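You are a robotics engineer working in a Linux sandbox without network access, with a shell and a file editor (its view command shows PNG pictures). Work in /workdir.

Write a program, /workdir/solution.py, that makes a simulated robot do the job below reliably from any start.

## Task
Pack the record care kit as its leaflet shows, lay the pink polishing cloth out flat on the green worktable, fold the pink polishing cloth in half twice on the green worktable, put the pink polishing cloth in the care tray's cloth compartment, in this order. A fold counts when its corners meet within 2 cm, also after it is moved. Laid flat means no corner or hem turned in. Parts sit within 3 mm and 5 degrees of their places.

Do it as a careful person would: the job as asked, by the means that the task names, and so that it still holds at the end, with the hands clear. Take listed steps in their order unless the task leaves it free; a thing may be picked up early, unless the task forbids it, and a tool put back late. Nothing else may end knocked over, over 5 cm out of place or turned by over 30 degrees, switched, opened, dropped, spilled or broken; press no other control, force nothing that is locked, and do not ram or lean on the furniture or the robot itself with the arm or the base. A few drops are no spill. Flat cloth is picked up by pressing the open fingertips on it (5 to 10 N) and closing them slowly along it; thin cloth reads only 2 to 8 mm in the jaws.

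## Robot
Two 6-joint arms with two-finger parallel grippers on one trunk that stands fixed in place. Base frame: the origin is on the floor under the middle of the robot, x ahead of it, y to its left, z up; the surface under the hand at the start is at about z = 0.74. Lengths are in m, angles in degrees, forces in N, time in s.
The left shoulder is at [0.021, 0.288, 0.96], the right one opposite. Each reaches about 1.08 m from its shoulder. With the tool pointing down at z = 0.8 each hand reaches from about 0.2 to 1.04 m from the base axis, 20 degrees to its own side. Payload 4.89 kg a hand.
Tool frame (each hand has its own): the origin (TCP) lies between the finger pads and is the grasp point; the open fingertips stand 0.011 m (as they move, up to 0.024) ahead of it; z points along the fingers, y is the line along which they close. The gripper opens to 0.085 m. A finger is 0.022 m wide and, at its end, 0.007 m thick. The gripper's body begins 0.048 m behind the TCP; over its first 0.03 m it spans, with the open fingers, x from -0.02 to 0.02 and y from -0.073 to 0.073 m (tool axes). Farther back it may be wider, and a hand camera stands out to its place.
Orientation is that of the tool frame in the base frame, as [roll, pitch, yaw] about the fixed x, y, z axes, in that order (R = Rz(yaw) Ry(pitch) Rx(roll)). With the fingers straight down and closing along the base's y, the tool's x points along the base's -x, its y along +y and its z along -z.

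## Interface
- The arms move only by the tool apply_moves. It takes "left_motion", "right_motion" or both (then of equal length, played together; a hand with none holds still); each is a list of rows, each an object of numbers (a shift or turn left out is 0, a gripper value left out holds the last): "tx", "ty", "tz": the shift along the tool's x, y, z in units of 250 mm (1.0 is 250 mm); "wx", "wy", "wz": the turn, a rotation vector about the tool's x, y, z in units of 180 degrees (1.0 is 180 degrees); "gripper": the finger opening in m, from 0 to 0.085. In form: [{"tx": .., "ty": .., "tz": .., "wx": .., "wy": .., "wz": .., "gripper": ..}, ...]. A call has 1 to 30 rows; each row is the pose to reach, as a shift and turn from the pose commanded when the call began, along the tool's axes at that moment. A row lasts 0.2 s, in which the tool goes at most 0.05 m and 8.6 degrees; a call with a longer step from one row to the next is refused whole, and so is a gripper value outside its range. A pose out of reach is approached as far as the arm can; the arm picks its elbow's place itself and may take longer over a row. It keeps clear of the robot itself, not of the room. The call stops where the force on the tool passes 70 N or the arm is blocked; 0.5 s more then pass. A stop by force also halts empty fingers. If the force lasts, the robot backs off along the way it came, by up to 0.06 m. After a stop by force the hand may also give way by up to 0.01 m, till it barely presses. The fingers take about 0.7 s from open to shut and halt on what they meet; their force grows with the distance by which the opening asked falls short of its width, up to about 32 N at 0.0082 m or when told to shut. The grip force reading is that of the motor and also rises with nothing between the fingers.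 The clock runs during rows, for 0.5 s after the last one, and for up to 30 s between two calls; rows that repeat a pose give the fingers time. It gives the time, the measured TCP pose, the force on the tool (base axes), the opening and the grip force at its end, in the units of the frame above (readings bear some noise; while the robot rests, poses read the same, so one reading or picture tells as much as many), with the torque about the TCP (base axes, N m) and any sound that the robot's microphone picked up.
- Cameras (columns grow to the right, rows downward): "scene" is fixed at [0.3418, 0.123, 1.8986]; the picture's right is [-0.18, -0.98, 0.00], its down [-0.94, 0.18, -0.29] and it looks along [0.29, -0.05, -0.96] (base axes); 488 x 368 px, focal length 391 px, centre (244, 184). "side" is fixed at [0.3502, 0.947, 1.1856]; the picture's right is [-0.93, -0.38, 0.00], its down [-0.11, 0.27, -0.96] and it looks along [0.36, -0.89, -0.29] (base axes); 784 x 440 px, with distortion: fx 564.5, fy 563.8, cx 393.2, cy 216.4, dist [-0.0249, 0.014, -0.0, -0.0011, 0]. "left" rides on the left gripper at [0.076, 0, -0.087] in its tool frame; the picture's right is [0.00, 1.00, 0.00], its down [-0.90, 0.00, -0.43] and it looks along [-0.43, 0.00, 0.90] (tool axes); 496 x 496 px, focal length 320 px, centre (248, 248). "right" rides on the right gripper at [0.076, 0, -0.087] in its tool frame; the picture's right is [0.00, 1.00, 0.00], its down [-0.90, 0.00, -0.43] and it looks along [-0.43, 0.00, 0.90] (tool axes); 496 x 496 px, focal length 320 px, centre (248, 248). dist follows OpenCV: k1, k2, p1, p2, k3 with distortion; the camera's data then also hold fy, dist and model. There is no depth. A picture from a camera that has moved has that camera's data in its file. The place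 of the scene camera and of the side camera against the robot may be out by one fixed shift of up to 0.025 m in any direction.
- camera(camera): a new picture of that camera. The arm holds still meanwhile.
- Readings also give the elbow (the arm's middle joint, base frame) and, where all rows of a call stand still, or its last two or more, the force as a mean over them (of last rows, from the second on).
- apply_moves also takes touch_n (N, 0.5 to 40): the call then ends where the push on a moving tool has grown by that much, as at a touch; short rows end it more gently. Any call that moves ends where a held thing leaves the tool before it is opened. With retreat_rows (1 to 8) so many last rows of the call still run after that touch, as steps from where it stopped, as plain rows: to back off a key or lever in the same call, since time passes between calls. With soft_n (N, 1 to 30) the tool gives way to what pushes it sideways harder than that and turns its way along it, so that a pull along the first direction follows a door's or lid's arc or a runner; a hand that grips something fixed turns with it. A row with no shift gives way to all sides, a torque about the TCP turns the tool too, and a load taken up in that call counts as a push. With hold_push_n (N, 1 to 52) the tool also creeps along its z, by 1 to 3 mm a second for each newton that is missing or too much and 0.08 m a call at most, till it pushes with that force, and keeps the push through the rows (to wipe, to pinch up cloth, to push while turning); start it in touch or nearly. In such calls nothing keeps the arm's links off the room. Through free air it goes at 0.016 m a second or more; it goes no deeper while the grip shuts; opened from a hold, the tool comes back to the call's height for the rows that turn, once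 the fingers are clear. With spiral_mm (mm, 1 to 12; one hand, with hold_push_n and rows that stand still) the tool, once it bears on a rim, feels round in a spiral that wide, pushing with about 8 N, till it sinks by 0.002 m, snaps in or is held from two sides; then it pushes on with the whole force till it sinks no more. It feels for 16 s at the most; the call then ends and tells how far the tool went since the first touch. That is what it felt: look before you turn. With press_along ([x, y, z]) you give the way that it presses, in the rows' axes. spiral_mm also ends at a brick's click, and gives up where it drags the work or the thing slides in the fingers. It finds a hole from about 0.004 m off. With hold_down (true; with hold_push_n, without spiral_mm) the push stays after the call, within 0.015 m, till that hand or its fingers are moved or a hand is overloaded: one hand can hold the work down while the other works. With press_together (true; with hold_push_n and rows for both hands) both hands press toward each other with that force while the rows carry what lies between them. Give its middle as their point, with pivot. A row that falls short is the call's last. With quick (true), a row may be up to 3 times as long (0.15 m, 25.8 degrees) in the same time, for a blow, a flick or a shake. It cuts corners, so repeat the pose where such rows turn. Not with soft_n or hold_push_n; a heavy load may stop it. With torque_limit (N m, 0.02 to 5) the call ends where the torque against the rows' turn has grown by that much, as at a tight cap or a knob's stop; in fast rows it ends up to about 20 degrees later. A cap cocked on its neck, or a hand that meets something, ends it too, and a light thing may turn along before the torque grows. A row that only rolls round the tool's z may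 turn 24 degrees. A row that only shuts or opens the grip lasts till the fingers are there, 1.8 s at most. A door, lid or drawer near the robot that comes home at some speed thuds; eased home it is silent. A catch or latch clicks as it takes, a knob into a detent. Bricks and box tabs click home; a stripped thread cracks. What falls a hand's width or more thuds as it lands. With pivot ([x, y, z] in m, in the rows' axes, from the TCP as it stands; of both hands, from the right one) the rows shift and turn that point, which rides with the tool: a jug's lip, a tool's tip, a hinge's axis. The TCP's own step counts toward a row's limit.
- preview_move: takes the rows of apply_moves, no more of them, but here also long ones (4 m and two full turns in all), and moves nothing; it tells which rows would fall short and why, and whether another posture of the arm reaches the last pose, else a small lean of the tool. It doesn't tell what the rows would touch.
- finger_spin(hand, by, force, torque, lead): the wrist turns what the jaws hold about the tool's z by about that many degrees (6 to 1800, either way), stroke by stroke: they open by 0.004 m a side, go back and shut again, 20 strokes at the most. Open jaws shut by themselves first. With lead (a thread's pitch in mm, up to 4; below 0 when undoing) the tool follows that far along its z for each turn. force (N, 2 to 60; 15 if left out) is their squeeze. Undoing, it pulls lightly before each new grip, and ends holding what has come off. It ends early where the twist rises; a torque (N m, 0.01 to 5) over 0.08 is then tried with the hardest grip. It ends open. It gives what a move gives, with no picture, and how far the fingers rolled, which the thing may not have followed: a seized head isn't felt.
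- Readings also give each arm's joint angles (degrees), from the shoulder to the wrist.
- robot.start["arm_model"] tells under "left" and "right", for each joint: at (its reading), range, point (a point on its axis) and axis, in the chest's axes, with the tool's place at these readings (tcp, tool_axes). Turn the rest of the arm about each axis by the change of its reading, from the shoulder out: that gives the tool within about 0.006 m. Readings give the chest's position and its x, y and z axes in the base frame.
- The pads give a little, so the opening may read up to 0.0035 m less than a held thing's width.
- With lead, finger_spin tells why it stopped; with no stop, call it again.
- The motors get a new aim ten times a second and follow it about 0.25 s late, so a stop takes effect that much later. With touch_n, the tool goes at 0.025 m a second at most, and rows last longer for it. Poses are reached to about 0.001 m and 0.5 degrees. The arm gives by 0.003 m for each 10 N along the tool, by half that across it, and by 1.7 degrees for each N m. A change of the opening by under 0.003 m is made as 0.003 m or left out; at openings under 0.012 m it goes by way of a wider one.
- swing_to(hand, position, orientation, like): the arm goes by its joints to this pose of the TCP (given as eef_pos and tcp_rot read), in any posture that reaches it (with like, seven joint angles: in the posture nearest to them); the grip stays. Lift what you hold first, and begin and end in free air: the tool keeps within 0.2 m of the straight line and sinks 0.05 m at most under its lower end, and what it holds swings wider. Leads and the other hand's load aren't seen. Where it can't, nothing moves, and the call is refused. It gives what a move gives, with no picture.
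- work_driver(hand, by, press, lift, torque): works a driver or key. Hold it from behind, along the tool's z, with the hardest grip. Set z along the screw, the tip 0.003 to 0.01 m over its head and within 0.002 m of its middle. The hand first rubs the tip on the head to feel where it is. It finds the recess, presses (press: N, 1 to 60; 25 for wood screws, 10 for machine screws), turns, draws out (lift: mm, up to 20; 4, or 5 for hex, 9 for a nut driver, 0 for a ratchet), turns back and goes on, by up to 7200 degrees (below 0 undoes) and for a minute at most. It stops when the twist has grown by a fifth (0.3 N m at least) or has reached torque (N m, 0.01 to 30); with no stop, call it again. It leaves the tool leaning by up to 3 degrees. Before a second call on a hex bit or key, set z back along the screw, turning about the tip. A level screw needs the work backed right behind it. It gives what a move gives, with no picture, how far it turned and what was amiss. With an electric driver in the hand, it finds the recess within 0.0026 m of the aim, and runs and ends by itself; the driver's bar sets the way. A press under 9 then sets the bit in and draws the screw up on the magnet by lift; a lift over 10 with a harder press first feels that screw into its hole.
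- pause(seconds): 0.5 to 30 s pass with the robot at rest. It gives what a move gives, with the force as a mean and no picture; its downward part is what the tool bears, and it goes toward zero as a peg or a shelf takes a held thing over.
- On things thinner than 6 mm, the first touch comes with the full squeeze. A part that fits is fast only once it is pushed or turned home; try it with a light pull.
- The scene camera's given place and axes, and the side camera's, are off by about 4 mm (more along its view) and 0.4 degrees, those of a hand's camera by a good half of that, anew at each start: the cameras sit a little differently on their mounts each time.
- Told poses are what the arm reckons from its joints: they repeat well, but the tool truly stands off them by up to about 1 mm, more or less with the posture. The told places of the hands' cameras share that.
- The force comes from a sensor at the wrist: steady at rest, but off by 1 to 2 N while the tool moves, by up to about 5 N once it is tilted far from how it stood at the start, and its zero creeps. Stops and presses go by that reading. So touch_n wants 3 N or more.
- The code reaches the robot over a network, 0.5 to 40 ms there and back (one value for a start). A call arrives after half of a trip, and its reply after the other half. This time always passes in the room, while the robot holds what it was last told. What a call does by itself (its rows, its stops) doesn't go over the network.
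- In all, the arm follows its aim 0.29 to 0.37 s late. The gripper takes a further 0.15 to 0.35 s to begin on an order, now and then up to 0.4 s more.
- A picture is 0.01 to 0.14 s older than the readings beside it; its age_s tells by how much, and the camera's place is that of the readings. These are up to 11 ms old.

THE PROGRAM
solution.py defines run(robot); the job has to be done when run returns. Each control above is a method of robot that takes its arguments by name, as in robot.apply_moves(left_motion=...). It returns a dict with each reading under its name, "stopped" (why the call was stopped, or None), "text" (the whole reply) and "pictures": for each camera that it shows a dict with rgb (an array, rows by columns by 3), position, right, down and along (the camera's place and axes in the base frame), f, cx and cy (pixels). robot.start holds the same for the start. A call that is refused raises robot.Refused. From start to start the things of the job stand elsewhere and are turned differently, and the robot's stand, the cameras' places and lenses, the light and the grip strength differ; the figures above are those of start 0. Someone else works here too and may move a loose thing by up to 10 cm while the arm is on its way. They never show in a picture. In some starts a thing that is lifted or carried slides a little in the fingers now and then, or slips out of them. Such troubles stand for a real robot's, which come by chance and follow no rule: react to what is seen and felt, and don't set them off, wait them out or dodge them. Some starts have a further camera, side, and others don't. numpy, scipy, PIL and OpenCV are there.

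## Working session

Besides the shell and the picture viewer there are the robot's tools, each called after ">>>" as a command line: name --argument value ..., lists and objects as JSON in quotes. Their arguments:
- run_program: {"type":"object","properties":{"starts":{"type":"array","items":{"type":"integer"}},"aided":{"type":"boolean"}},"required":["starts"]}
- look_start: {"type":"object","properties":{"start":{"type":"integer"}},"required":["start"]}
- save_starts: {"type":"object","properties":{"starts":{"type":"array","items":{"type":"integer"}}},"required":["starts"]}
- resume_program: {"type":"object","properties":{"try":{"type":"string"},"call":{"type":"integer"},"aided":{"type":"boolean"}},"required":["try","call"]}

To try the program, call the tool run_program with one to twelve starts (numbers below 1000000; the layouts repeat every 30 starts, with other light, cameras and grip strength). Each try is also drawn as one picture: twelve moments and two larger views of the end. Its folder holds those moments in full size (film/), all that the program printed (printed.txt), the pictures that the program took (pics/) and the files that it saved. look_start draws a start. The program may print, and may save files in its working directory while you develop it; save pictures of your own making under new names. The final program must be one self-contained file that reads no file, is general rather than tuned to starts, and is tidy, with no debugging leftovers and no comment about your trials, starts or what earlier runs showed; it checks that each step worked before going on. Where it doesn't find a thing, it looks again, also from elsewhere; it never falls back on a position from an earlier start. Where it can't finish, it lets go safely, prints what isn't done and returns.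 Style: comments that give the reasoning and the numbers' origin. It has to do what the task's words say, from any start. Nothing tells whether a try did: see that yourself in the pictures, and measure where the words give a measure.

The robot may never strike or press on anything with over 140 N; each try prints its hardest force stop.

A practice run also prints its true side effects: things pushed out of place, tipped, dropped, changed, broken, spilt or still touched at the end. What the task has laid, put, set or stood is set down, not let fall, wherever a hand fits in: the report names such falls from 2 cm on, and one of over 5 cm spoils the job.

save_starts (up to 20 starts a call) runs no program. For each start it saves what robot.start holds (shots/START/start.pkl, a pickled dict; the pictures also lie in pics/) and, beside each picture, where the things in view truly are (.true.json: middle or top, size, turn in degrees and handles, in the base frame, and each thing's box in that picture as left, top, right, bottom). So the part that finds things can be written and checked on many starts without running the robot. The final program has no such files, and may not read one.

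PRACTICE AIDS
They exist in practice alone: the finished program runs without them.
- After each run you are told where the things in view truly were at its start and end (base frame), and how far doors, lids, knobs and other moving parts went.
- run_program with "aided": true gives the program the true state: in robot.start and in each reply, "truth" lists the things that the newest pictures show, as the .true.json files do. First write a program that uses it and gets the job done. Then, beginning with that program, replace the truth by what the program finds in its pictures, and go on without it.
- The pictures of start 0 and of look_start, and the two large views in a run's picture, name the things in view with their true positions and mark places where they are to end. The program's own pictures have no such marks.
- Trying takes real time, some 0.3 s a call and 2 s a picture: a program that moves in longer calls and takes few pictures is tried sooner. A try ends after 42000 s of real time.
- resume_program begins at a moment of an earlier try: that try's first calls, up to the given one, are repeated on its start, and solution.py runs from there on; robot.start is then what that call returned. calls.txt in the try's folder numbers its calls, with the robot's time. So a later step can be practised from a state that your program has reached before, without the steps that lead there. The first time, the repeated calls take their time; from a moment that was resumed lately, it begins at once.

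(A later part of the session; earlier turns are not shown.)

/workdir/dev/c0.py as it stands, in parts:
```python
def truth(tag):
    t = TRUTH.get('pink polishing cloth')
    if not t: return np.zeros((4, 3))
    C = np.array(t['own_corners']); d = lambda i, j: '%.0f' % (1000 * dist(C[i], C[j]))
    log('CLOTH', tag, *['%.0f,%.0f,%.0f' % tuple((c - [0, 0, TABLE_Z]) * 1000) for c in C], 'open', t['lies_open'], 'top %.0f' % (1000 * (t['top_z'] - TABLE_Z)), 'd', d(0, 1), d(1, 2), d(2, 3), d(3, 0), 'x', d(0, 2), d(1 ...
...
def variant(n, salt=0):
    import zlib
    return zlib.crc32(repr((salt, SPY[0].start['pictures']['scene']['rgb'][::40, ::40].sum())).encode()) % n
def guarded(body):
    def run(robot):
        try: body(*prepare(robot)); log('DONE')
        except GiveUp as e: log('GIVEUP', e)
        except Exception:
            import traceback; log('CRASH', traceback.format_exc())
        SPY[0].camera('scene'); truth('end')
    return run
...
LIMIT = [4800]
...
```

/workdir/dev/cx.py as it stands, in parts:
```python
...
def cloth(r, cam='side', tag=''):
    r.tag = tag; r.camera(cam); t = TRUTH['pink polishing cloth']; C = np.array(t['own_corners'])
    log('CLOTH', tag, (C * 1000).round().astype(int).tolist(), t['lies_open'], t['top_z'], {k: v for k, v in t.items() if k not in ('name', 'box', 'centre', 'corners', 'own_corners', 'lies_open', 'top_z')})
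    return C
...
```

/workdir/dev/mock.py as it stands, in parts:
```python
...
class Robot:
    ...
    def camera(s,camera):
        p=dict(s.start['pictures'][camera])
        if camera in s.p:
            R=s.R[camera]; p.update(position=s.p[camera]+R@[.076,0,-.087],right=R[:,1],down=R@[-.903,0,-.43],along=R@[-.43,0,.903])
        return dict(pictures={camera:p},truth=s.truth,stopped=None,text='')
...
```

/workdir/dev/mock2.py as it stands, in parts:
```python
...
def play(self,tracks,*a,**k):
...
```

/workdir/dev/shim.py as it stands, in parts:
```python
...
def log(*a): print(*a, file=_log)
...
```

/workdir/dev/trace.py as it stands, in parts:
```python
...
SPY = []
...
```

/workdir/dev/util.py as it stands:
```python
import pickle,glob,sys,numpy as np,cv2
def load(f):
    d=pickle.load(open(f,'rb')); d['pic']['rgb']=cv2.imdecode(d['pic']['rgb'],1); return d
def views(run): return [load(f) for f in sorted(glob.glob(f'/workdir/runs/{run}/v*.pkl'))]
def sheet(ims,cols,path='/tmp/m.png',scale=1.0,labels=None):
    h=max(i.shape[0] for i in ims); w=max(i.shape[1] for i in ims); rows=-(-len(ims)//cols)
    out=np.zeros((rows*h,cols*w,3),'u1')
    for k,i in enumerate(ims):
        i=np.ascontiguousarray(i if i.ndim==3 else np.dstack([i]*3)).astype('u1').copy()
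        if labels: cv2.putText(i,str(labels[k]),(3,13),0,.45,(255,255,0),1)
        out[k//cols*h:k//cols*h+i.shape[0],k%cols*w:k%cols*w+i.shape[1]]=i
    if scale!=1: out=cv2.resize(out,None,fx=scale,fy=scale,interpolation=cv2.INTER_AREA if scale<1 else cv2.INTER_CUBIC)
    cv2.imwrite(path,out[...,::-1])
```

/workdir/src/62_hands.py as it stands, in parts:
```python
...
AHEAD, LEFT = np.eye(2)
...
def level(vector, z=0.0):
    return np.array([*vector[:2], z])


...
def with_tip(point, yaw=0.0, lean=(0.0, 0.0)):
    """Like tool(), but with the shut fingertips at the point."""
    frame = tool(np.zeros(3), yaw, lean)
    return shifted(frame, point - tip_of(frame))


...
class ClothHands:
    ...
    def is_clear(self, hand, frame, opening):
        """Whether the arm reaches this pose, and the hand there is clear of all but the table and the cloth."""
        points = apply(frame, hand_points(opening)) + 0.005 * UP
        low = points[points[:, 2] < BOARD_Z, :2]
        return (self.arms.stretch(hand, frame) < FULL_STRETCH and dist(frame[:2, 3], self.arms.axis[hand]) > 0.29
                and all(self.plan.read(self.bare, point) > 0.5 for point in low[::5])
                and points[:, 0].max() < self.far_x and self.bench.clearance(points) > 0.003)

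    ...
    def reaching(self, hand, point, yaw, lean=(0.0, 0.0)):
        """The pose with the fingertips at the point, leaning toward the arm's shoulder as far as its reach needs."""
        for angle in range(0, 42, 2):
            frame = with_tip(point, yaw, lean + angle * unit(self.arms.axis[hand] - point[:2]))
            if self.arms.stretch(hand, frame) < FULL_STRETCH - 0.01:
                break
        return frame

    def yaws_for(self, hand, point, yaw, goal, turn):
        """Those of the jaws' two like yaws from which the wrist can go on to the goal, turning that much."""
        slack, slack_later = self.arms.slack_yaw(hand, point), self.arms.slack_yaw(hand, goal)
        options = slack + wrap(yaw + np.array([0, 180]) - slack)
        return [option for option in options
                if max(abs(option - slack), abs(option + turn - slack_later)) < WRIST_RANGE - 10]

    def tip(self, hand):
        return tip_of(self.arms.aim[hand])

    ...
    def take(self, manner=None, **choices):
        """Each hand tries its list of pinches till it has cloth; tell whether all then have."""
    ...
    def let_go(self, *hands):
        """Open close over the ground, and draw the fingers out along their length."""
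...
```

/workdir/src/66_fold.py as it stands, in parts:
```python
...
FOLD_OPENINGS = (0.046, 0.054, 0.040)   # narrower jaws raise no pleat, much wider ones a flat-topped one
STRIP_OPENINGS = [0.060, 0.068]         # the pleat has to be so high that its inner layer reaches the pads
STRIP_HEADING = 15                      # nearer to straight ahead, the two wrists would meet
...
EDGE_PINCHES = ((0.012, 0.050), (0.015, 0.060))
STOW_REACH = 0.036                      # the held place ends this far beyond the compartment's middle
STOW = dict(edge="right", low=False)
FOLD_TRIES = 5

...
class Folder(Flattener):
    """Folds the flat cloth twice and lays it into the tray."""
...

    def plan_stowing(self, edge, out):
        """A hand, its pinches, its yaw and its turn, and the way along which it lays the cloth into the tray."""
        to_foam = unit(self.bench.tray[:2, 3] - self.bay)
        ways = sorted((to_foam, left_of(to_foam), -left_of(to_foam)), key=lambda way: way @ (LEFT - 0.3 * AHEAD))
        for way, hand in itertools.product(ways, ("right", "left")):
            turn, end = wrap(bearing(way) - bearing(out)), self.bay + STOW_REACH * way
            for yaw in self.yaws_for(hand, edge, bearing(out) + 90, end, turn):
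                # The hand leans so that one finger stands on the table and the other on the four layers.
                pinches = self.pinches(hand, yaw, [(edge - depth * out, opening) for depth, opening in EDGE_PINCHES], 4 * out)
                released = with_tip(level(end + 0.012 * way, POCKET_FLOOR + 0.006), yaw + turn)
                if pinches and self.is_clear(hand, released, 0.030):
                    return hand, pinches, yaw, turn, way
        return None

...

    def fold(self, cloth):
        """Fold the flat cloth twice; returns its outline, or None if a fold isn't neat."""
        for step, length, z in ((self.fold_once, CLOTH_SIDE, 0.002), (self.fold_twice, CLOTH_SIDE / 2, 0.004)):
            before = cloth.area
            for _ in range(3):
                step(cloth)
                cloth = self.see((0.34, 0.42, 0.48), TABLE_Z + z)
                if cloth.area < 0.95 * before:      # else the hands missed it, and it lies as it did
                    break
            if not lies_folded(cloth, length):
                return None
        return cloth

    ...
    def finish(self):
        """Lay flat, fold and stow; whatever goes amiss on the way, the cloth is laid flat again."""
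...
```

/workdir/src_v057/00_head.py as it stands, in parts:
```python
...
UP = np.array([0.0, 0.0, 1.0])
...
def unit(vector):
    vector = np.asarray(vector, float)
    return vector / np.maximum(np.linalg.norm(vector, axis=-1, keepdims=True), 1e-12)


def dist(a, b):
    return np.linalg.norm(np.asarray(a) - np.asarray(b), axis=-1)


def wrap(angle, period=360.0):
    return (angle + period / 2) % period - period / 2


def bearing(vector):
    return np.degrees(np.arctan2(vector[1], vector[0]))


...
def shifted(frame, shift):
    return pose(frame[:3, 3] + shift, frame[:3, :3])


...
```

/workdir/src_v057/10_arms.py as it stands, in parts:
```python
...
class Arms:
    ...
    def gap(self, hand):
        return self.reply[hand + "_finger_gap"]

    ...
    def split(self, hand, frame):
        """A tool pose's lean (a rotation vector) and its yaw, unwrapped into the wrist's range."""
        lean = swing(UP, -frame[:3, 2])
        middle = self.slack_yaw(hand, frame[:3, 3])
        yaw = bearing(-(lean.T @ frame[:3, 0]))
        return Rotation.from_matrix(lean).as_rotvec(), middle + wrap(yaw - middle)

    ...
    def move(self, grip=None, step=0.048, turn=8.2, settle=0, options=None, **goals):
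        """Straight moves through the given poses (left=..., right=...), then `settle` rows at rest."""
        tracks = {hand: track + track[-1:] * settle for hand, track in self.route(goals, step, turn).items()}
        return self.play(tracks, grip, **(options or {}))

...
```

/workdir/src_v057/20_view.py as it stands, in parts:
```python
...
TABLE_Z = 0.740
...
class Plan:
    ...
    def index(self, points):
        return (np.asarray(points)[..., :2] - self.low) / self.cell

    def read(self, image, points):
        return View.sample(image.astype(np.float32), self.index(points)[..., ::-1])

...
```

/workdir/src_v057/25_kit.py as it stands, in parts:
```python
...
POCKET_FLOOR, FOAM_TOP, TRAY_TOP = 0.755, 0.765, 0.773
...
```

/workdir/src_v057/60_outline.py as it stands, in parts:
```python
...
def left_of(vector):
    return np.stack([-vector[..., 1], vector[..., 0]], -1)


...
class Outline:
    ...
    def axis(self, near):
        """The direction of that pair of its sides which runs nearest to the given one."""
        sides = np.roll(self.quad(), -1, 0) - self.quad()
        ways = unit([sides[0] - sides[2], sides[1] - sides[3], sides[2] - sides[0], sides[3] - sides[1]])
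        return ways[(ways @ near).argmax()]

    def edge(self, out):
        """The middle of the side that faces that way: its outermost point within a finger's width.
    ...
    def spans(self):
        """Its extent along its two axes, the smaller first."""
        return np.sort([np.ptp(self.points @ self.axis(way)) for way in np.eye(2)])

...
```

View /tmp/m.png

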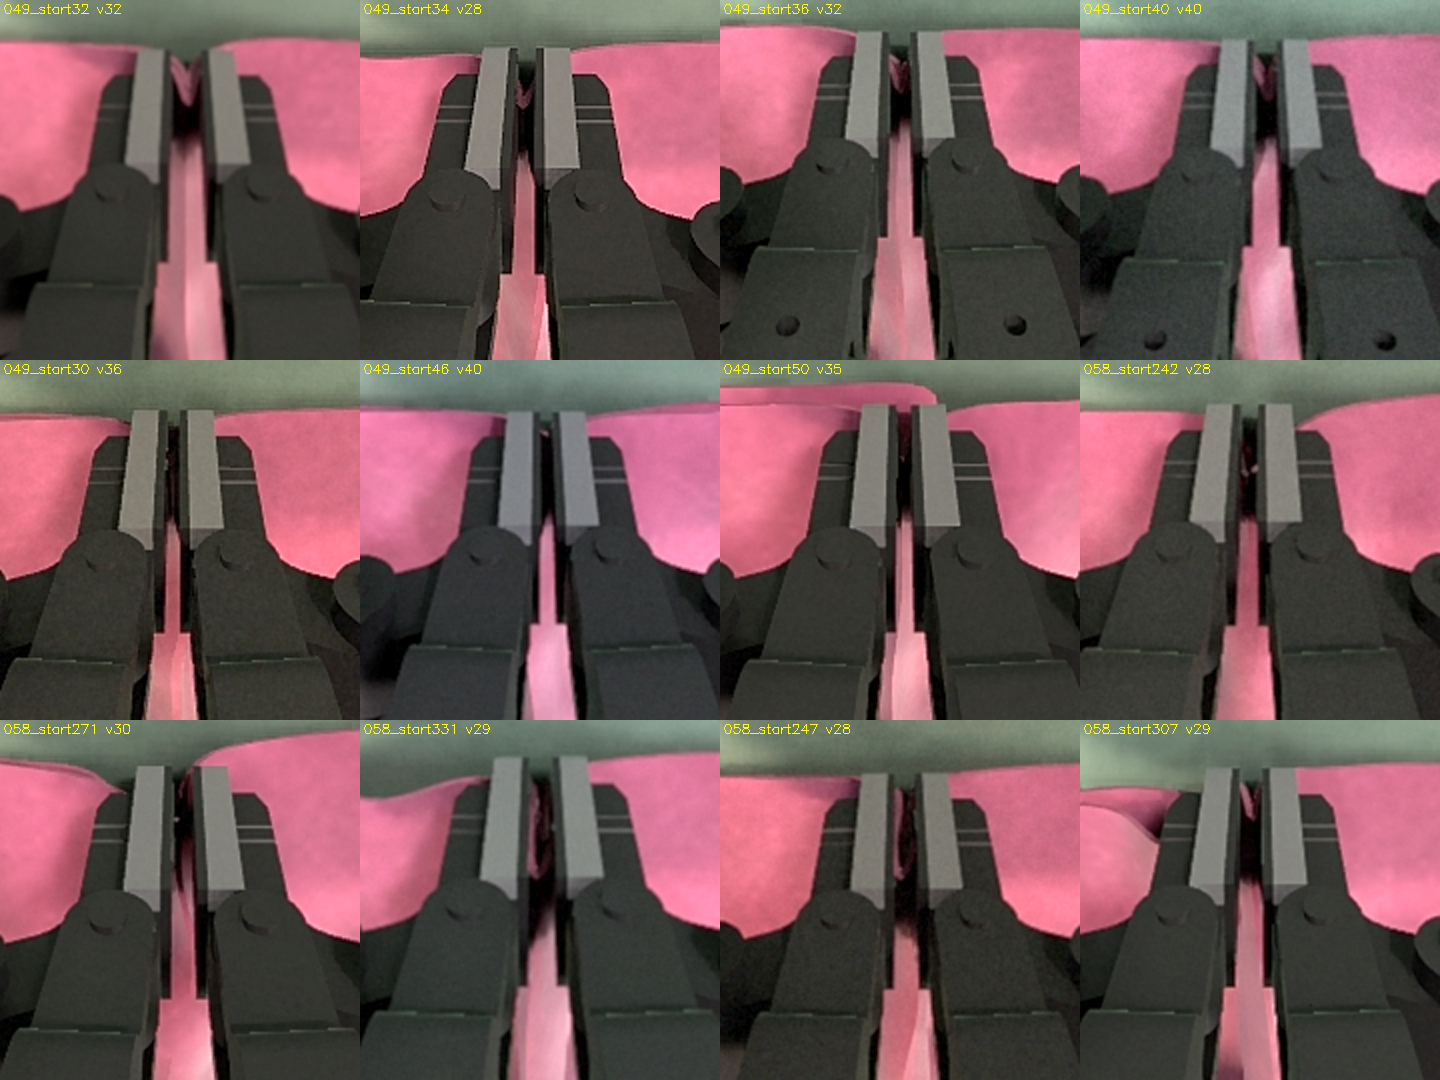

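```bash
cd /workdir && cat > dev/gp.py <<'E'
import sys,glob,re
for pre in sys.argv[1:]:
  for f in sorted(glob.glob(f'/workdir/runs/{pre}_start*/log.txt')):
    L=open(f).read().split('\n')
    for i,l in enumerate(L):
        if l.startswith('> fold_twice'):
            out=[]
            for m in L[i+1:i+22]:
                if 'PINCH' in m: break
                h=re.findall(r"\('([lr])', \[([^\]]*)\], \[[^\]]*\], \[([^\]]*)\], ([\d.]+)\)",m)
                if h: out.append((re.search(r'apply (\d+)',m).group(1),h))
            print(f.split('/')[-2],' | '.join(n+':'+' '.join('%s z%.1f f%.0f g%.1f'%(a,1000*float(p.split(',')[2])-740,float(F.split(',')[2]),1000*float(g)) for a,p,F,g in h) for n,h in out[-4:]))
E
python dev/gp.py 049 053 058; cat src/10_arms.py | sed -n 40,151p
```

```text
049_start30 3:l z23.2 f20 g48.5 r z23.4 f16 g47.5 | 8:l z26.4 f26 g7.3 r z26.3 f20 g4.0 | 2:l z36.3 f-0 g2.5 r z36.3 f-0 g3.5 | 2:l z56.3 f-0 g2.5 r z56.2 f-0 g3.5
049_start32 3:l z24.0 f19 g47.2 r z22.6 f16 g47.6 | 8:l z27.1 f13 g6.4 r z25.3 f22 g4.0 | 2:l z37.7 f-0 g6.0 r z35.7 f0 g3.2 | 2:l z57.6 f-0 g6.0 r z56.0 f1 g3.2
049_start34 3:l z23.5 f17 g46.8 r z22.9 f17 g46.8 | 8:l z26.2 f38 g3.6 r z25.6 f19 g3.1 | 2:l z36.2 f-0 g3.6 r z35.7 f-0 g3.1 | 2:l z55.7 f-0 g3.6 r z56.1 f-0 g3.1
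049_start36 3:l z23.6 f17 g46.2 r z23.9 f17 g47.7 | 8:l z26.3 f26 g4.4 r z26.6 f22 g4.4 | 2:l z36.7 f-1 g4.1 r z36.3 f-1 g4.1 | 2:l z56.5 f-1 g4.1 r z56.2 f-1 g4.1
049_start40 3:l z23.5 f16 g46.8 r z23.8 f16 g47.2 | 8:l z26.0 f32 g4.4 r z26.5 f24 g3.6 | 2:l z36.0 f-1 g4.4 r z36.0 f0 g3.2 | 2:l z56.2 f-0 g4.4 r z55.8 f0 g3.2
049_start46 3:l z23.6 f17 g47.6 r z23.2 f16 g47.6 | 8:l z26.3 f23 g6.4 r z25.9 f21 g7.1 | 2:l z36.2 f-1 g2.3 r z35.8 f0 g6.0 | 2:l z56.2 f-0 g2.3 r z55.7 f0 g6.0
049_start50 3:l z23.0 f19 g47.6 r z22.8 f17 g47.6 | 8:l z25.6 f30 g2.8 r z25.7 f20 g3.2 | 2:l z35.1 f-0 g2.8 r z35.7 f-0 g3.2 | 2:l z54.8 f-0 g2.8 r z55.7 f-0 g3.2
053_start63 3:l z26.8 f3 g3.6 r z25.9 f6 g2.8 | 3:l z26.8 f3 g3.6 r z25.9 f4 g2.8 | 3:l z26.8 f3 g3.6 r z25.9 f5 g2.8 | 2:l z36.7 f0 g3.6 r z35.8 f-1 g2.8
053_start65 3:l z26.9 f4 g3.3 r z25.7 f5 g2.6 | 3:l z27.1 f3 g2.6 r z25.8 f3 g2.6 | 3:l z27.1 f3 g2.6 r z25.8 f3 g2.6 | 2:l z36.7 f-0 g2.6 r z35.8 f-1 g2.6
053_start68 3:l z30.0 f-0 g2.4 r z26.8 f7 g3.3 | 3:l z28.4 f1 g2.4 r z26.8 f4 g3.3 | 3:l z28.4 f1 g2.4 r z26.8 f4 g3.3 | 2:l z38.8 f1 g2.4 r z36.9 f0 g3.3
053_start73 3:l z26.9 f5 g2.4 r z25.6 f8 g3.2 | 3:l z26.9 f5 g2.4 r z25.7 f3 g3.2 | 3:l z26.9 f5 g2.4 r z25.7 f4 g3.2 | 2:l z37.1 f-0 g2.4 r z35.6 f-1 g3.2
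053_start87 3:l z26.5 f13 g2.8 r z26.1 f6 g3.6 | 3:l z26.8 f5 g2.8 r z26.1 f5 g3.6 | 3:l z26.7 f8 g2.8 r z26.1 f4 g3.6 | 2:l z36.3 f-1 g2.8 r z36.1 f-2 g3.6
058_start242 3:l z21.2 f16 g59.6 r z20.8 f14 g59.6 | 3:l z21.2 f16 g59.6 r z20.7 f17 g60.0 | 11:l z26.3 f20 g3.6 r z26.1 f20 g6.4 | 2:l z36.2 f0 g3.2 r z35.7 f0 g3.6
058_start247 3:l z19.2 f16 g67.5 r z18.5 f14 g67.8 | 3:l z19.1 f18 g67.8 r z18.4 f16 g67.8 | 12:l z26.4 f24 g6.4 r z26.0 f20 g4.8 | 2:l z36.2 f-1 g3.8 r z36.1 f-0 g4.5
058_start271 3:l z20.5 f18 g60.0 r z20.6 f15 g60.0 | 3:l z20.7 f16 g59.6 r z20.6 f15 g60.0 | 11:l z26.4 f20 g6.8 r z25.8 f20 g4.0 | 2:l z36.3 f-0 g3.6 r z36.0 f0 g3.6
058_start277 3:l z20.9 f18 g59.8 r z20.6 f13 g59.2 | 3:l z20.9 f17 g59.8 r z20.4 f15 g59.5 | 11:l z26.4 f20 g5.1 r z25.4 f18 g3.7 | 2:l z35.9 f-0 g3.1 r z35.6 f-0 g3.1
058_start301 3:l z20.6 f15 g59.2 r z20.8 f14 g59.6 | 3:l z20.4 f18 g59.6 r z20.7 f16 g59.6 | 11:l z25.9 f13 g3.2 r z25.7 f18 g2.8 | 2:l z35.9 f-0 g3.2 r z35.8 f0 g2.8
058_start307 3:l z21.5 f15 g58.1 r z21.2 f12 g59.1 | 3:l z21.4 f18 g58.1 r z20.8 f15 g58.3 | 11:l z26.6 f7 g4.3 r z26.0 f21 g3.2 | 2:l z36.7 f0 g4.3 r z35.9 f-0 g3.2
058_start331 3:l z18.7 f16 g67.6 r z19.0 f15 g68.0 | 3:l z18.6 f18 g67.6 r z18.9 f16 g68.0 | 12:l z26.3 f16 g4.4 r z26.2 f19 g4.0 | 2:l z36.2 f-0 g4.0 r z36.3 f-1 g4.0
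058_start361 3:l z19.8 f14 g65.2 r z19.4 f10 g66.8 | 3:l z19.6 f17 g65.6 r z19.0 f15 g68.0 | 12:l z26.4 f19 g3.6 r z26.3 f18 g5.2 | 2:l z36.1 f0 g3.6 r z36.2 f-1 g4.8
058_start733 3:l z18.7 f15 g67.7 r z18.5 f15 g67.7 | 3:l z18.6 f18 g68.0 r z18.4 f16 g68.0 | 12:l z25.9 f22 g4.1 r z25.9 f21 g3.6 | 2:l z35.4 f-0 g3.6 r z36.1 f-1 g3.6
058_start763 3:l z22.1 f15 g58.7 r z21.6 f14 g59.2 | 3:l z22.0 f18 g58.7 r z21.5 f17 g59.2 | 11:l z27.0 f21 g4.0 r z26.7 f19 g4.5 | 2:l z36.6 f-0 g4.0 r z37.0 f0 g3.5
058_start793 3:l z19.0 f15 g68.0 r z18.2 f14 g68.0 | 3:l z18.8 f17 g68.3 r z18.2 f16 g68.3 | 12:l z26.6 f24 g4.1 r z25.8 f21 g3.6 | 2:l z36.5 f-0 g4.1 r z35.7 f-0 g3.6
058_start823 3:l z20.6 f17 g60.5 r z20.9 f14 g60.5 | 3:l z20.7 f16 g60.5 r z20.9 f17 g60.5 | 11:l z26.3 f18 g6.2 r z26.3 f20 g4.7 | 2:l z35.9 f-0 g3.1 r z35.5 f-0 g4.3
        return np.array(self.reply[hand + "_ft_force"])

    def slack_yaw(self, hand, position):
        """The yaw at which the wrist's last joint is in the middle of its range there."""
        reach = np.asarray(position)[:2] - self.axis[hand]
        beside = np.degrees(np.arcsin(min(WRIST_OFFSET / np.linalg.norm(reach), 0.9)))
        return bearing(reach) + (beside if hand == "left" else -beside)

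    def stretch(self, hand, frame):
        """The share of their joint length that upper arm and forearm have to span for this tool pose."""
        wrist = apply(frame, [0, 0, -WRIST_TO_TCP])
        radius = np.sqrt(max(dist(wrist[:2], self.axis[hand]) ** 2 - WRIST_OFFSET ** 2, 0))
        # The link before the wrist lies in the arm's plane, square to the tool.
        link = WRIST_LINK * unit([-frame[2, 2], frame[:2, 2] @ toward(self.slack_yaw(hand, wrist))])
        return dist([radius, wrist[2] - SHOULDER_Z], link) / ARM_LENGTH

    def split(self, hand, frame):
        """A tool pose's lean (a rotation vector) and its yaw, unwrapped into the wrist's range."""
        lean = swing(UP, -frame[:3, 2])
        middle = self.slack_yaw(hand, frame[:3, 3])
        yaw = bearing(-(lean.T @ frame[:3, 0]))
        return Rotation.from_matrix(lean).as_rotvec(), middle + wrap(yaw - middle)

    def wrist_allows(self, hand, frame):
        return abs(self.split(hand, frame)[1] - self.slack_yaw(hand, frame[:3, 3])) < WRIST_RANGE

    def rows_needed(self, hand, start, goal, step, turn):
        (lean_a, yaw_a), (lean_b, yaw_b) = self.split(hand, start), self.split(hand, goal)
        sweep = np.degrees(dist(lean_a, lean_b)), abs(yaw_b - yaw_a)
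        angle = np.hypot(*sweep) + 0.4 * min(sweep)
        return max(1, int(np.ceil(max(dist(start[:3, 3], goal[:3, 3]) / step, angle / turn))))

    def line(self, hand, start, goal, count):
        """Poses on the straight way to the goal; the yaw goes round the way that the wrist can."""
        (lean_a, yaw_a), (lean_b, yaw_b) = self.split(hand, start), self.split(hand, goal)
        return [pose(start[:3, 3] + s * (goal[:3, 3] - start[:3, 3]),
                     Rotation.from_rotvec(lean_a + s * (lean_b - lean_a)).as_matrix()
                     @ spin(UP, yaw_a + s * (yaw_b - yaw_a)) @ DOWN)
                for s in np.arange(1, count + 1) / count]

    def route(self, goals, step=0.048, turn=8.2):
        """For each hand, poses through its list of goals; both hands reach each goal together."""
        goals = {hand: way if isinstance(way, list) else [way] for hand, way in goals.items()}
        tracks = {hand: [self.aim[hand]] for hand in goals}
        for leg in zip(*goals.values()):
            count = max(self.rows_needed(hand, tracks[hand][-1], goal, step, turn)
                        for hand, goal in zip(goals, leg))
            for hand, goal in zip(goals, leg):
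                tracks[hand] += self.line(hand, tracks[hand][-1], goal, count)
        return {hand: track[1:] for hand, track in tracks.items()}

    def rows(self, hand, track, openings=None):
        rows = []
        for index, frame in enumerate(track):
            change = inverse(self.aim[hand]) @ frame
            values = [*change[:3, 3] / 0.25, *Rotation.from_matrix(change[:3, :3]).as_rotvec() / np.pi]
            rows.append(dict(zip(("tx", "ty", "tz", "wx", "wy", "wz"), map(float, values))))
            if openings is not None and openings[index] is not None:
                rows[-1]["gripper"] = float(np.clip(openings[index], 0.0, WIDE_OPEN))
        return rows

    def play(self, tracks, grip=None, sprung=False, **options):
        """Run the tracks, a pose a row, and tell whether they were run to their end.

        grip gives a hand's opening: one value for all rows, or a list with one for each.
        With sprung the hands are meant to bear on something, and stay short of their poses.
        """
        count = len(next(iter(tracks.values())))
        openings = {hand: value if isinstance(value, list) else [value] * count
                    for hand, value in (grip or {}).items()}
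        for first in range(0, count, 30):
            chunk = slice(first, first + 30)
            motions = {hand + "_motion": self.rows(hand, track[chunk], openings.get(hand, [None] * count)[chunk])
                       for hand, track in tracks.items()}
            self.reply = self.robot.apply_moves(**motions, **options)
            goals = {hand: track[chunk][-1] for hand, track in tracks.items()}
            if sprung and not self.reply["stopped"]:
                self.aim.update(goals)
                continue
            # A row that falls short ends the call without notice, so the poses are compared.
            arrived = not self.reply["stopped"] and all(
                dist(self.pose(hand)[:3, 3], goal[:3, 3]) < 0.006 and turn_between(self.pose(hand), goal) < 3
                for hand, goal in goals.items())
            # The commanded pose is never told. Readings scatter round it by 0.5 mm, so after a plain
            # move it is put halfway between goal and reading, and errors die away instead of adding up.
            for hand, goal in goals.items():
                plain = arrived and "hold_push_n" not in options
                self.aim[hand] = self.line(hand, goal, self.pose(hand), 2)[0] if plain else self.pose(hand)
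            if not arrived:
                return False
        return True

    def move(self, grip=None, step=0.048, turn=8.2, settle=0, options=None, **goals):
        """Straight moves through the given poses (left=..., right=...), then `settle` rows at rest."""
        tracks = {hand: track + track[-1:] * settle for hand, track in self.route(goals, step, turn).items()}
        return self.play(tracks, grip, **(options or {}))

    def travel(self, grip=None, **goals):
        """A brisk move through free air, with a row at rest so that a picture can follow."""
        return self.move(grip, step=0.075, turn=20.0, settle=1, options={"quick": True}, **goals)

    def set_grip(self, **openings):
        return self.play({hand: [self.aim[hand]] for hand in openings}, openings)

    def can_reach(self, **goals):
        """Whether the hands would get through these poses, by the robot's own preview."""
        tracks = self.route(goals, step=0.25, turn=60.0)
        reply = self.robot.preview_move(**{hand + "_motion": self.rows(hand, track)
                                           for hand, track in tracks.items()})
        return not any("fall short" in key for key in reply)
```

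```bash
cd /workdir && ls runs | grep -E "start(12|28|42|58|72|88)$"; python - <<'E'
import json,glob
for s in (12,28):
    for f in sorted(glob.glob(f'shots/{s}/pics/*scene*.true.json')):
        d=json.load(open(f)); d=d if isinstance(d,list) else d.get('things',d)
        for t in d: print(s,t['name'],t.get('middle',t.get('top')),t.get('size'))
E
cd dev; python - <<'E'
from util import *
ims=[cv2.imread(f)[...,::-1] for f in sorted(glob.glob('/workdir/runs/035_start12/film/*.png'))[-2:]]+[cv2.imread(glob.glob(f'/workdir/shots/{s}/pics/*scene.png')[0])[...,::-1] for s in (12,28)]
sheet([cv2.resize(i,None,fx=1.5,fy=1.5) for i in ims[-2:]],2)
E
```

```text
013_start12
014_start12
016_start12
016_start28
034_start12
034_start28
035_start12
035_start28
036_start12
036_start28
040_start12
046_start12
046_start28
049_start42
12 record care tray None [0.42, 0.19, 0.024]
12 blue cleaner bottle None [0.036, 0.036, 0.095]
12 orange cleaner bottle None [0.024, 0.024, 0.055]
12 yellow stylus brush None [0.018, 0.018, 0.05]
12 silver record weight None [0.056, 0.056, 0.038]
12 black stylus scale None [0.066, 0.036, 0.022]
12 walnut record brush None [0.102, 0.034, 0.032]
12 green bubble level None [0.032, 0.032, 0.022]
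12 brass spindle adapter None [0.038, 0.038, 0.032]
12 red stylus box None [0.04, 0.026, 0.026]
12 purple stylus gel pot None [0.042, 0.042, 0.026]
12 pink polishing cloth None None
12 green worktable [0.57, -0.13, 0.74] [1.38, 0.64]
12 care tray's cloth compartment [0.544, -0.33, 0.755] [0.164, 0.176]
12 beige work board None [0.44, 0.35, 0.009]
28 record care tray None [0.42, 0.19, 0.024]
28 blue cleaner bottle None [0.036, 0.036, 0.095]
28 orange cleaner bottle None [0.024, 0.024, 0.055]
28 yellow stylus brush None [0.018, 0.018, 0.05]
28 silver record weight None [0.056, 0.056, 0.038]
28 black stylus scale None [0.066, 0.036, 0.022]
28 walnut record brush None [0.102, 0.034, 0.032]
28 green bubble level None [0.032, 0.032, 0.022]
28 brass spindle adapter None [0.038, 0.038, 0.032]
28 red stylus box None [0.04, 0.026, 0.026]
28 purple stylus gel pot None [0.042, 0.042, 0.026]
28 pink polishing cloth None None
28 green worktable [0.67, -0.13, 0.74] [1.38, 0.64]
28 care tray's cloth compartment [0.617, -0.442, 0.755] [0.164, 0.176]
28 beige work board None [0.44, 0.35, 0.009]
28 care kit leaflet None [0.42, 0.193, 0.265]
```

View /tmp/m.png

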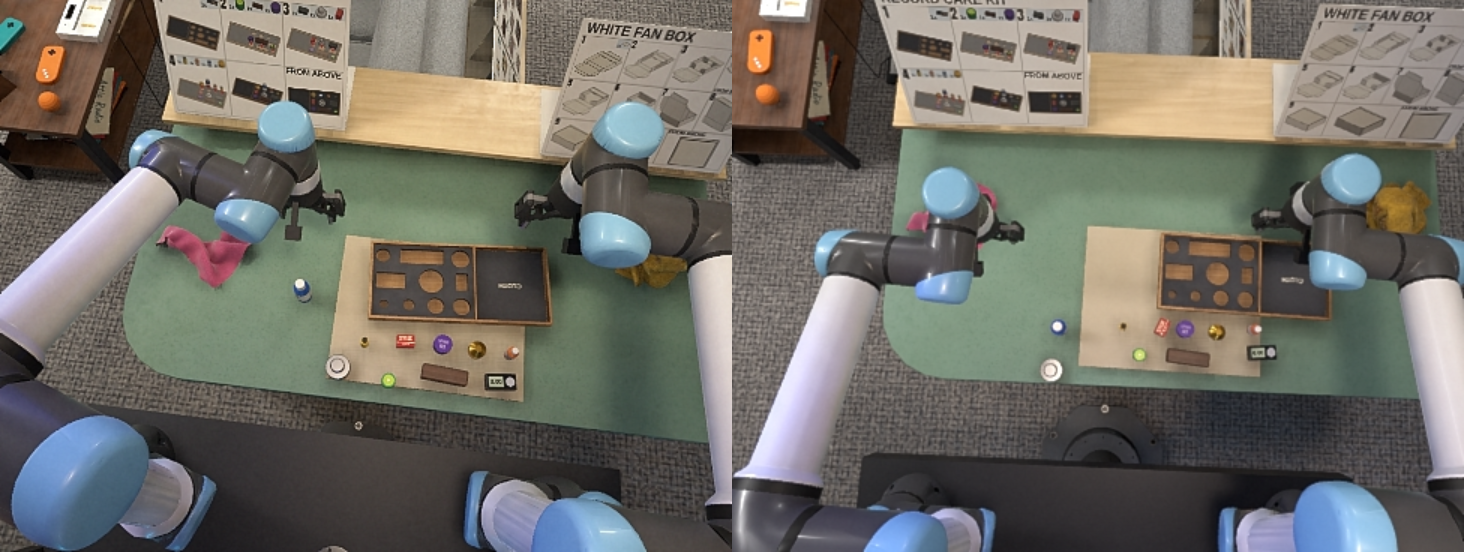

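```bash
cd /workdir && cat src/32_parts.py && sed -n 1,163p src/50_bench.py | grep -n -A22 "def clearance\|def places" | cut -c1-150
```

```text
# In the order of the leaflet (its steps 2, 3 and 4). Shapes and pockets are measured in close-ups.
KIT = [
    Part("bubble level", (32,), [(0.2, 0, "green"), (0.2, 22, "green"), (4, 22, "green")], "lime",
         pocket=(179, -62, 0), grip=(32, 12), marks=[((0, 0, 22), (5.6,), "white")]),
    Part("record brush", (102, 34), [(2, 0, "velvet"), (0.5, 6, "velvet"), (0.7, 29, "walnut"), (1.5, 32, "walnut")],
         "walnut", pocket=(86, -62, 0), grip=(34, 20)),
    Part("gel pot", (42,), [(0.8, 0, "purple"), (0, 24.5, "purple"), (1.2, 26, "purple")], "purple",
         pocket=(-6, -60, 0), grip=(42, 19)),
    Part("stylus scale", (66, 36), [(0.4, 0, "black"), (0, 21, "black")], "black",
         pocket=(159, 0, 0), grip=(36, 12),
         marks=[((19, 0, 22), (20,), "white"), ((-12, 0, 22), (32, 22), "display")]),
    Part("record weight", (56,), [(0.4, 0, "silver"), (0, 14, "silver"), (2, 16, "silver"), (12, 17, "silver"),
                                  (12, 35, "silver"), (15, 38, "silver")], "silver",
         pocket=(64, -2, 0), grip=(32, 20)),
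    Part("stylus box", (40, 26), [(0.2, 0, "red"), (0.2, 25.5, "red")], "red",
         pocket=(-8, -2, 90), grip=(26, 13),
         marks=[((0, -3.8, 25.5), (39, 2), "label"), ((0, 5.3, 25.5), (28, 10), "label")]),
    Part("stylus brush", (18,), [(0, 0, "yellow"), (0, 39, "yellow"), (3, 40.5, "yellow"), (3, 49, "black")], "black",
         pocket=(174, 58, 0), grip=(18, 20)),
    Part("orange bottle", (24,), [(0.3, 0, "orange"), (0, 11, "orange"), (0, 33, "label"), (0, 37.5, "orange"),
                                  (5, 44, "orange"), (5, 54.5, "white")], "white",
         pocket=(116, 58, 0), grip=(24, 18)),
    Part("blue bottle", (36,), [(0.3, 0, "blue"), (0, 19, "blue"), (0, 56.5, "label"), (0, 64.5, "blue"),
                                (7.5, 75.5, "blue"), (7.5, 94.5, "white")], "white",
         pocket=(54, 58, 0), grip=(36, 42)),
    Part("spindle adapter", (38,), [(0.2, 0, "brass"), (0, 22.5, "brass"), (12, 32, "brass")], "brass",
         pocket=(-6, 58, 0), grip=(38, 12)),
]


50:    def places(self):
51-        return {**self.loose, **{part: self.tray @ part.pocket for part in self.packed}}
52-
53:    def clearance(self, points, but=None):
54-        """The least distance of these points from the parts and the tray."""
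55-        local = apply(inverse(self.tray), points)
56-        foam, cloth = (outside(size, local - [x, 0, 0]) for x, size in (FOAM_BAY, CLOTH_BAY))
57-        walls = np.maximum(outside(TRAY_SIZE, local), -np.minimum(foam, cloth))
58-        least = min(block_distance(across, local[:, 2] - top).min()
59-                    for across, top in ((walls, TRAY_TOP), (foam, FOAM_TOP), (cloth, POCKET_FLOOR)))
60-        for part, frame in self.places().items():
61-            near = points[dist(points, part.middle(frame)) < np.hypot(part.radius, part.height / 2) + 0.03]
62-            if part is not but and len(near):
63-                least = min(least, part.distance(apply(inverse(frame), near)).min())
64-        return least
65-
66-    def without_parts(self, view, extra=()):
67-        """A copy of the view in which the known parts block the sight."""
68-        other = copy.copy(view)
69-        other.clear = view.clear.copy()
70-        for part, frame in [*self.places().items(), *extra]:
71-            other.hide(apply(frame, part.edge))
72-        return other
73-
74-    def track_tray(self, views, held=()):
75-        """Bring the tray's place up to date, searching if it has been moved; False if it isn't to be seen."""
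```

```bash
cd /workdir && cp -r src src_v058 && python - <<'E'
import re
p='src/66_fold.py'; s=open(p).read()
a=s.index('    def plan_stowing'); b=s.index('    def fold(self')
s=s[:a]+'''    def way_in(self):
        """Points on the table that the cloth is drawn past, and the way along which it then enters the tray."""
        to_foam = unit(self.bench.tray[:2, 3] - self.bay)
        if to_foam @ LEFT < 0:
            return [self.bay - RUN_UP * to_foam], to_foam
        # The compartment is at the tray's other end. The cloth goes along behind the tray, and a little
        # too far, since what trails cuts the corner.
        way = left_of(to_foam)
        return [self.bay - (RUN_UP + 0.02) * way + ahead * to_foam for ahead in (0.46, -0.08)], way

    def plan_stowing(self, edge, out, way):
        """A hand that can take the cloth at this edge and end in the compartment, its pinches and its yaw."""
        turn, end = wrap(bearing(way) - bearing(out)), self.bay + STOW_REACH * way
        for hand in ("right", "left"):
            for yaw in self.yaws_for(hand, edge, bearing(out) + 90, end, turn):
                # The hand leans so that one finger stands on the table and the other on the four layers.
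                pinches = self.pinches(hand, yaw, [(edge - depth * out, opening) for depth, opening in EDGE_PINCHES],
                                       4 * out)
                released = with_tip(level(end + 0.012 * way, POCKET_FLOOR + 0.006), yaw + turn)
                if pinches and self.is_clear(hand, released, 0.030):
                    return hand, pinches, yaw
        return None

    def stow(self, cloth):
        """Take the folded cloth by the side where all its layers are joined, and draw it over the rim.

        Its loose corners stay on the ground, one on the other; hanging free they would part.
        """
        out = cloth.axis(-LEFT)
        points, way = self.way_in()
        plan = self.plan_stowing(cloth.edge(out), out, way)
        if plan is None:
            return
        hand, pinches, yaw = plan
        if self.take({"drift": -out}, **{hand: pinches}):
            path = []
            for start, goal in zip([self.tip(hand)[:2]] + points, points):
                swerve = np.clip(wrap(bearing(goal - start) - bearing(out)), -50, 50) * (dist(goal, start) > 0.05)
                path += [self.reaching(hand, level(start + share * (goal - start), TABLE_Z + 0.035), yaw + swerve)
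                         for share in (0.3, 0.9)]
            yaw += wrap(bearing(way) - bearing(out))
            path += [self.reaching(hand, level(self.bay + run * way, z), yaw) for run, z in OVER_THE_RIM]
            if self.arms.move(step=0.022, **{hand: path[:-3]}):
                self.midway(hand)
                if self.arms.move(step=0.018, settle=1, **{hand: path[-3:]}):
                    self.midway(hand)
                    # The hand moves on as it opens, so that the rear finger doesn't push the upper layer back.
                    self.arms.play({hand: [shifted(self.arms.aim[hand], level(run * way))
                                           for run in (0, 0.004, 0.008, 0.012, 0.012)]},
                                   {hand: [0.016, 0.023, 0.030, None, None]})
                    self.place = self.bay
        self.let_go(hand)

    def midway(self, hand):
        pass

'''+s[b:]
s=s.replace('''STOW = dict(edge="right", low=False)
''','''RUN_UP = 0.17                           # from this far before that middle the cloth is drawn straight in
OVER_THE_RIM = ((-0.15, TRAY_TOP + 0.022), (-0.10, TRAY_TOP + 0.029), (-0.03, TRAY_TOP + 0.022),
                (0.015, TRAY_TOP), (STOW_REACH, POCKET_FLOOR + 0.006))
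''').replace('STRIP_OPENINGS = [0.060, 0.068] ','STRIP_OPENINGS = [0.052, 0.056] ')
open(p,'w').write(s)
E
cat > dev/c6.py <<'E'
LIMIT[0] = 1350
def side(): SPY[0].camera('side' if 'side' in SPY[0].start.get('pictures', {'side': 1}) else 'scene')
_ft = Folder.fold_twice
def ft(self, *a):
    _ft(self, *a); LIMIT[0] = 0
Folder.fold_twice = ft
def midway(self, hand):
    side(); truth('laid'); log('  GAPS', (1000 * (self.tip(hand) - TABLE_Z * UP)).round(), '%.1f' % (1000 * self.arms.gap(hand)))
Folder.midway = midway
_lf = lies_folded
def lies_folded(cloth, length):
    return _lf(cloth, length) or (length < 0.2 and cloth.spans().max() < 0.16)
def body(r, f):
    w = (0.050, 0.052, 0.054)[variant(3, 1)]; STRIP_OPENINGS[:] = [w, w + 0.004]
    log('VAR', w)
    f.survey = lambda: None
    f.finish()
run = guarded(body)
E
dev/build.sh dev/c0.py dev/c6.py && (for n in 2 12; do timeout 200 python dev/mock2.py $n >/dev/null 2>&1; echo "== $n"; grep -A14 "^> stow" /tmp/mock/log.txt | head -16 | cut -c1-170; grep -E "CRASH|GIVEUP|DONE|Error" /tmp/mock/log.txt; done)
```

```text
== 2
> stow 
 [127] apply 7 {'quick': True} real 0/1 t 174.1  ('r', [0.6292, 0.1948, 0.8631], [176.0, 0.0, -165.5], [0, 0, 0.0], 0.05) 
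 [128] apply 4  real 0/1 t 175.4  ('r', [0.6291, 0.1948, 0.793], [176.0, 0.0, -165.5], [0, 0, 0.0], 0.05) 
 [129] apply 4  real 0/1 t 176.7  ('r', [0.629, 0.1948, 0.7659], [176.0, 0.0, -165.5], [0, 0, 0.0], 0.05) 
 [130] apply 14 {'hold_push_n': 7.0} real 0/1 t 180.0  ('r', [0.6235, 0.2161, 0.766], [176.0, 0.0, -165.5], [0, 0, 0.0], 0.0016) 
 [131] apply 2  real 0/1 t 180.9  ('r', [0.6235, 0.2161, 0.776], [176.0, 0.0, -165.5], [0, 0, 0.0], 0.0016) 
 [132] pic v023 right stow:
CLOTH taken 818,485,1 821,392,1 855,278,1 720,408,1 open 0.3 top 61 d 93 119 187 125 x 210 102
  PINCH r 623,218 g50 lean4 -> 1.6;
< take {drift} -> True
 [133] apply 20  real 0/1 t 185.4  ('r', [0.727, 0.0719, 0.8258], [180.0, -0.0, 180.0], [0, 0, 0.0], 0.0016) 
 [134] pic v024 side stow:
CLOTH laid 818,485,1 821,392,1 855,278,1 720,408,1 open 0.3 top 61 d 93 119 187 125 x 210 102
  GAPS [727.  72.  62.] 1.6
 [135] apply 10  real 0/1 t 187.9  ('r', [0.727, -0.064, 0.7848], [180.0, -0.0, 180.0], [0, 0, 0.0], 0.0016) 
DONE
== 12
> stow 
 [125] apply 7 {'quick': True} real 0/1 t 166.7  ('r', [0.5691, 0.1946, 0.8629], [176.0, -0.0, -165.4], [0, 0, 0.0], 0.05) 
 [126] apply 4  real 0/1 t 168.0  ('r', [0.569, 0.1947, 0.793], [176.0, -0.0, -165.4], [0, 0, 0.0], 0.05) 
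 [127] apply 4  real 0/1 t 169.3  ('r', [0.5691, 0.1946, 0.7659], [176.0, -0.0, -165.4], [0, 0, 0.0], 0.05) 
 [128] apply 14 {'hold_push_n': 7.0} real 0/1 t 172.6  ('r', [0.5636, 0.2159, 0.7659], [176.0, -0.0, -165.4], [0, 0, 0.0], 0.0016) 
 [129] apply 2  real 0/1 t 173.5  ('r', [0.5636, 0.2159, 0.7759], [176.0, -0.0, -165.4], [0, 0, 0.0], 0.0016) 
 [130] pic v023 right stow:
CLOTH taken 546,527,3 581,445,1 633,349,1 474,373,1 open 0.3 top 64 d 89 109 161 170 x 198 129
  PINCH r 563,218 g50 lean4 -> 1.6;
< take {drift} -> True
 [131] apply 30  real 0/1 t 180.0  ('r', [0.7282, -0.2549, 0.799], [180.0, -0.0, -175.0], [0, 0, 0.0], 0.0016) 
 [132] apply 18  real 0/1 t 184.1  ('r', [0.644, -0.3228, 0.826], [-180.0, -0.0, 95.0], [0, 0, 0.0], 0.0016) 
 [133] pic v024 side stow:
CLOTH laid 546,527,3 581,445,1 633,349,1 474,373,1 open 0.3 top 64 d 89 109 161 170 x 198 129
  GAPS [ 644. -323.   62.] 1.6
DONE
```

```bash
cd /workdir && python -m py_compile solution.py && grep -c "def way_in" solution.py && ls runs | tail -3
```

```text
1
058_start793
058_start823
mock
```

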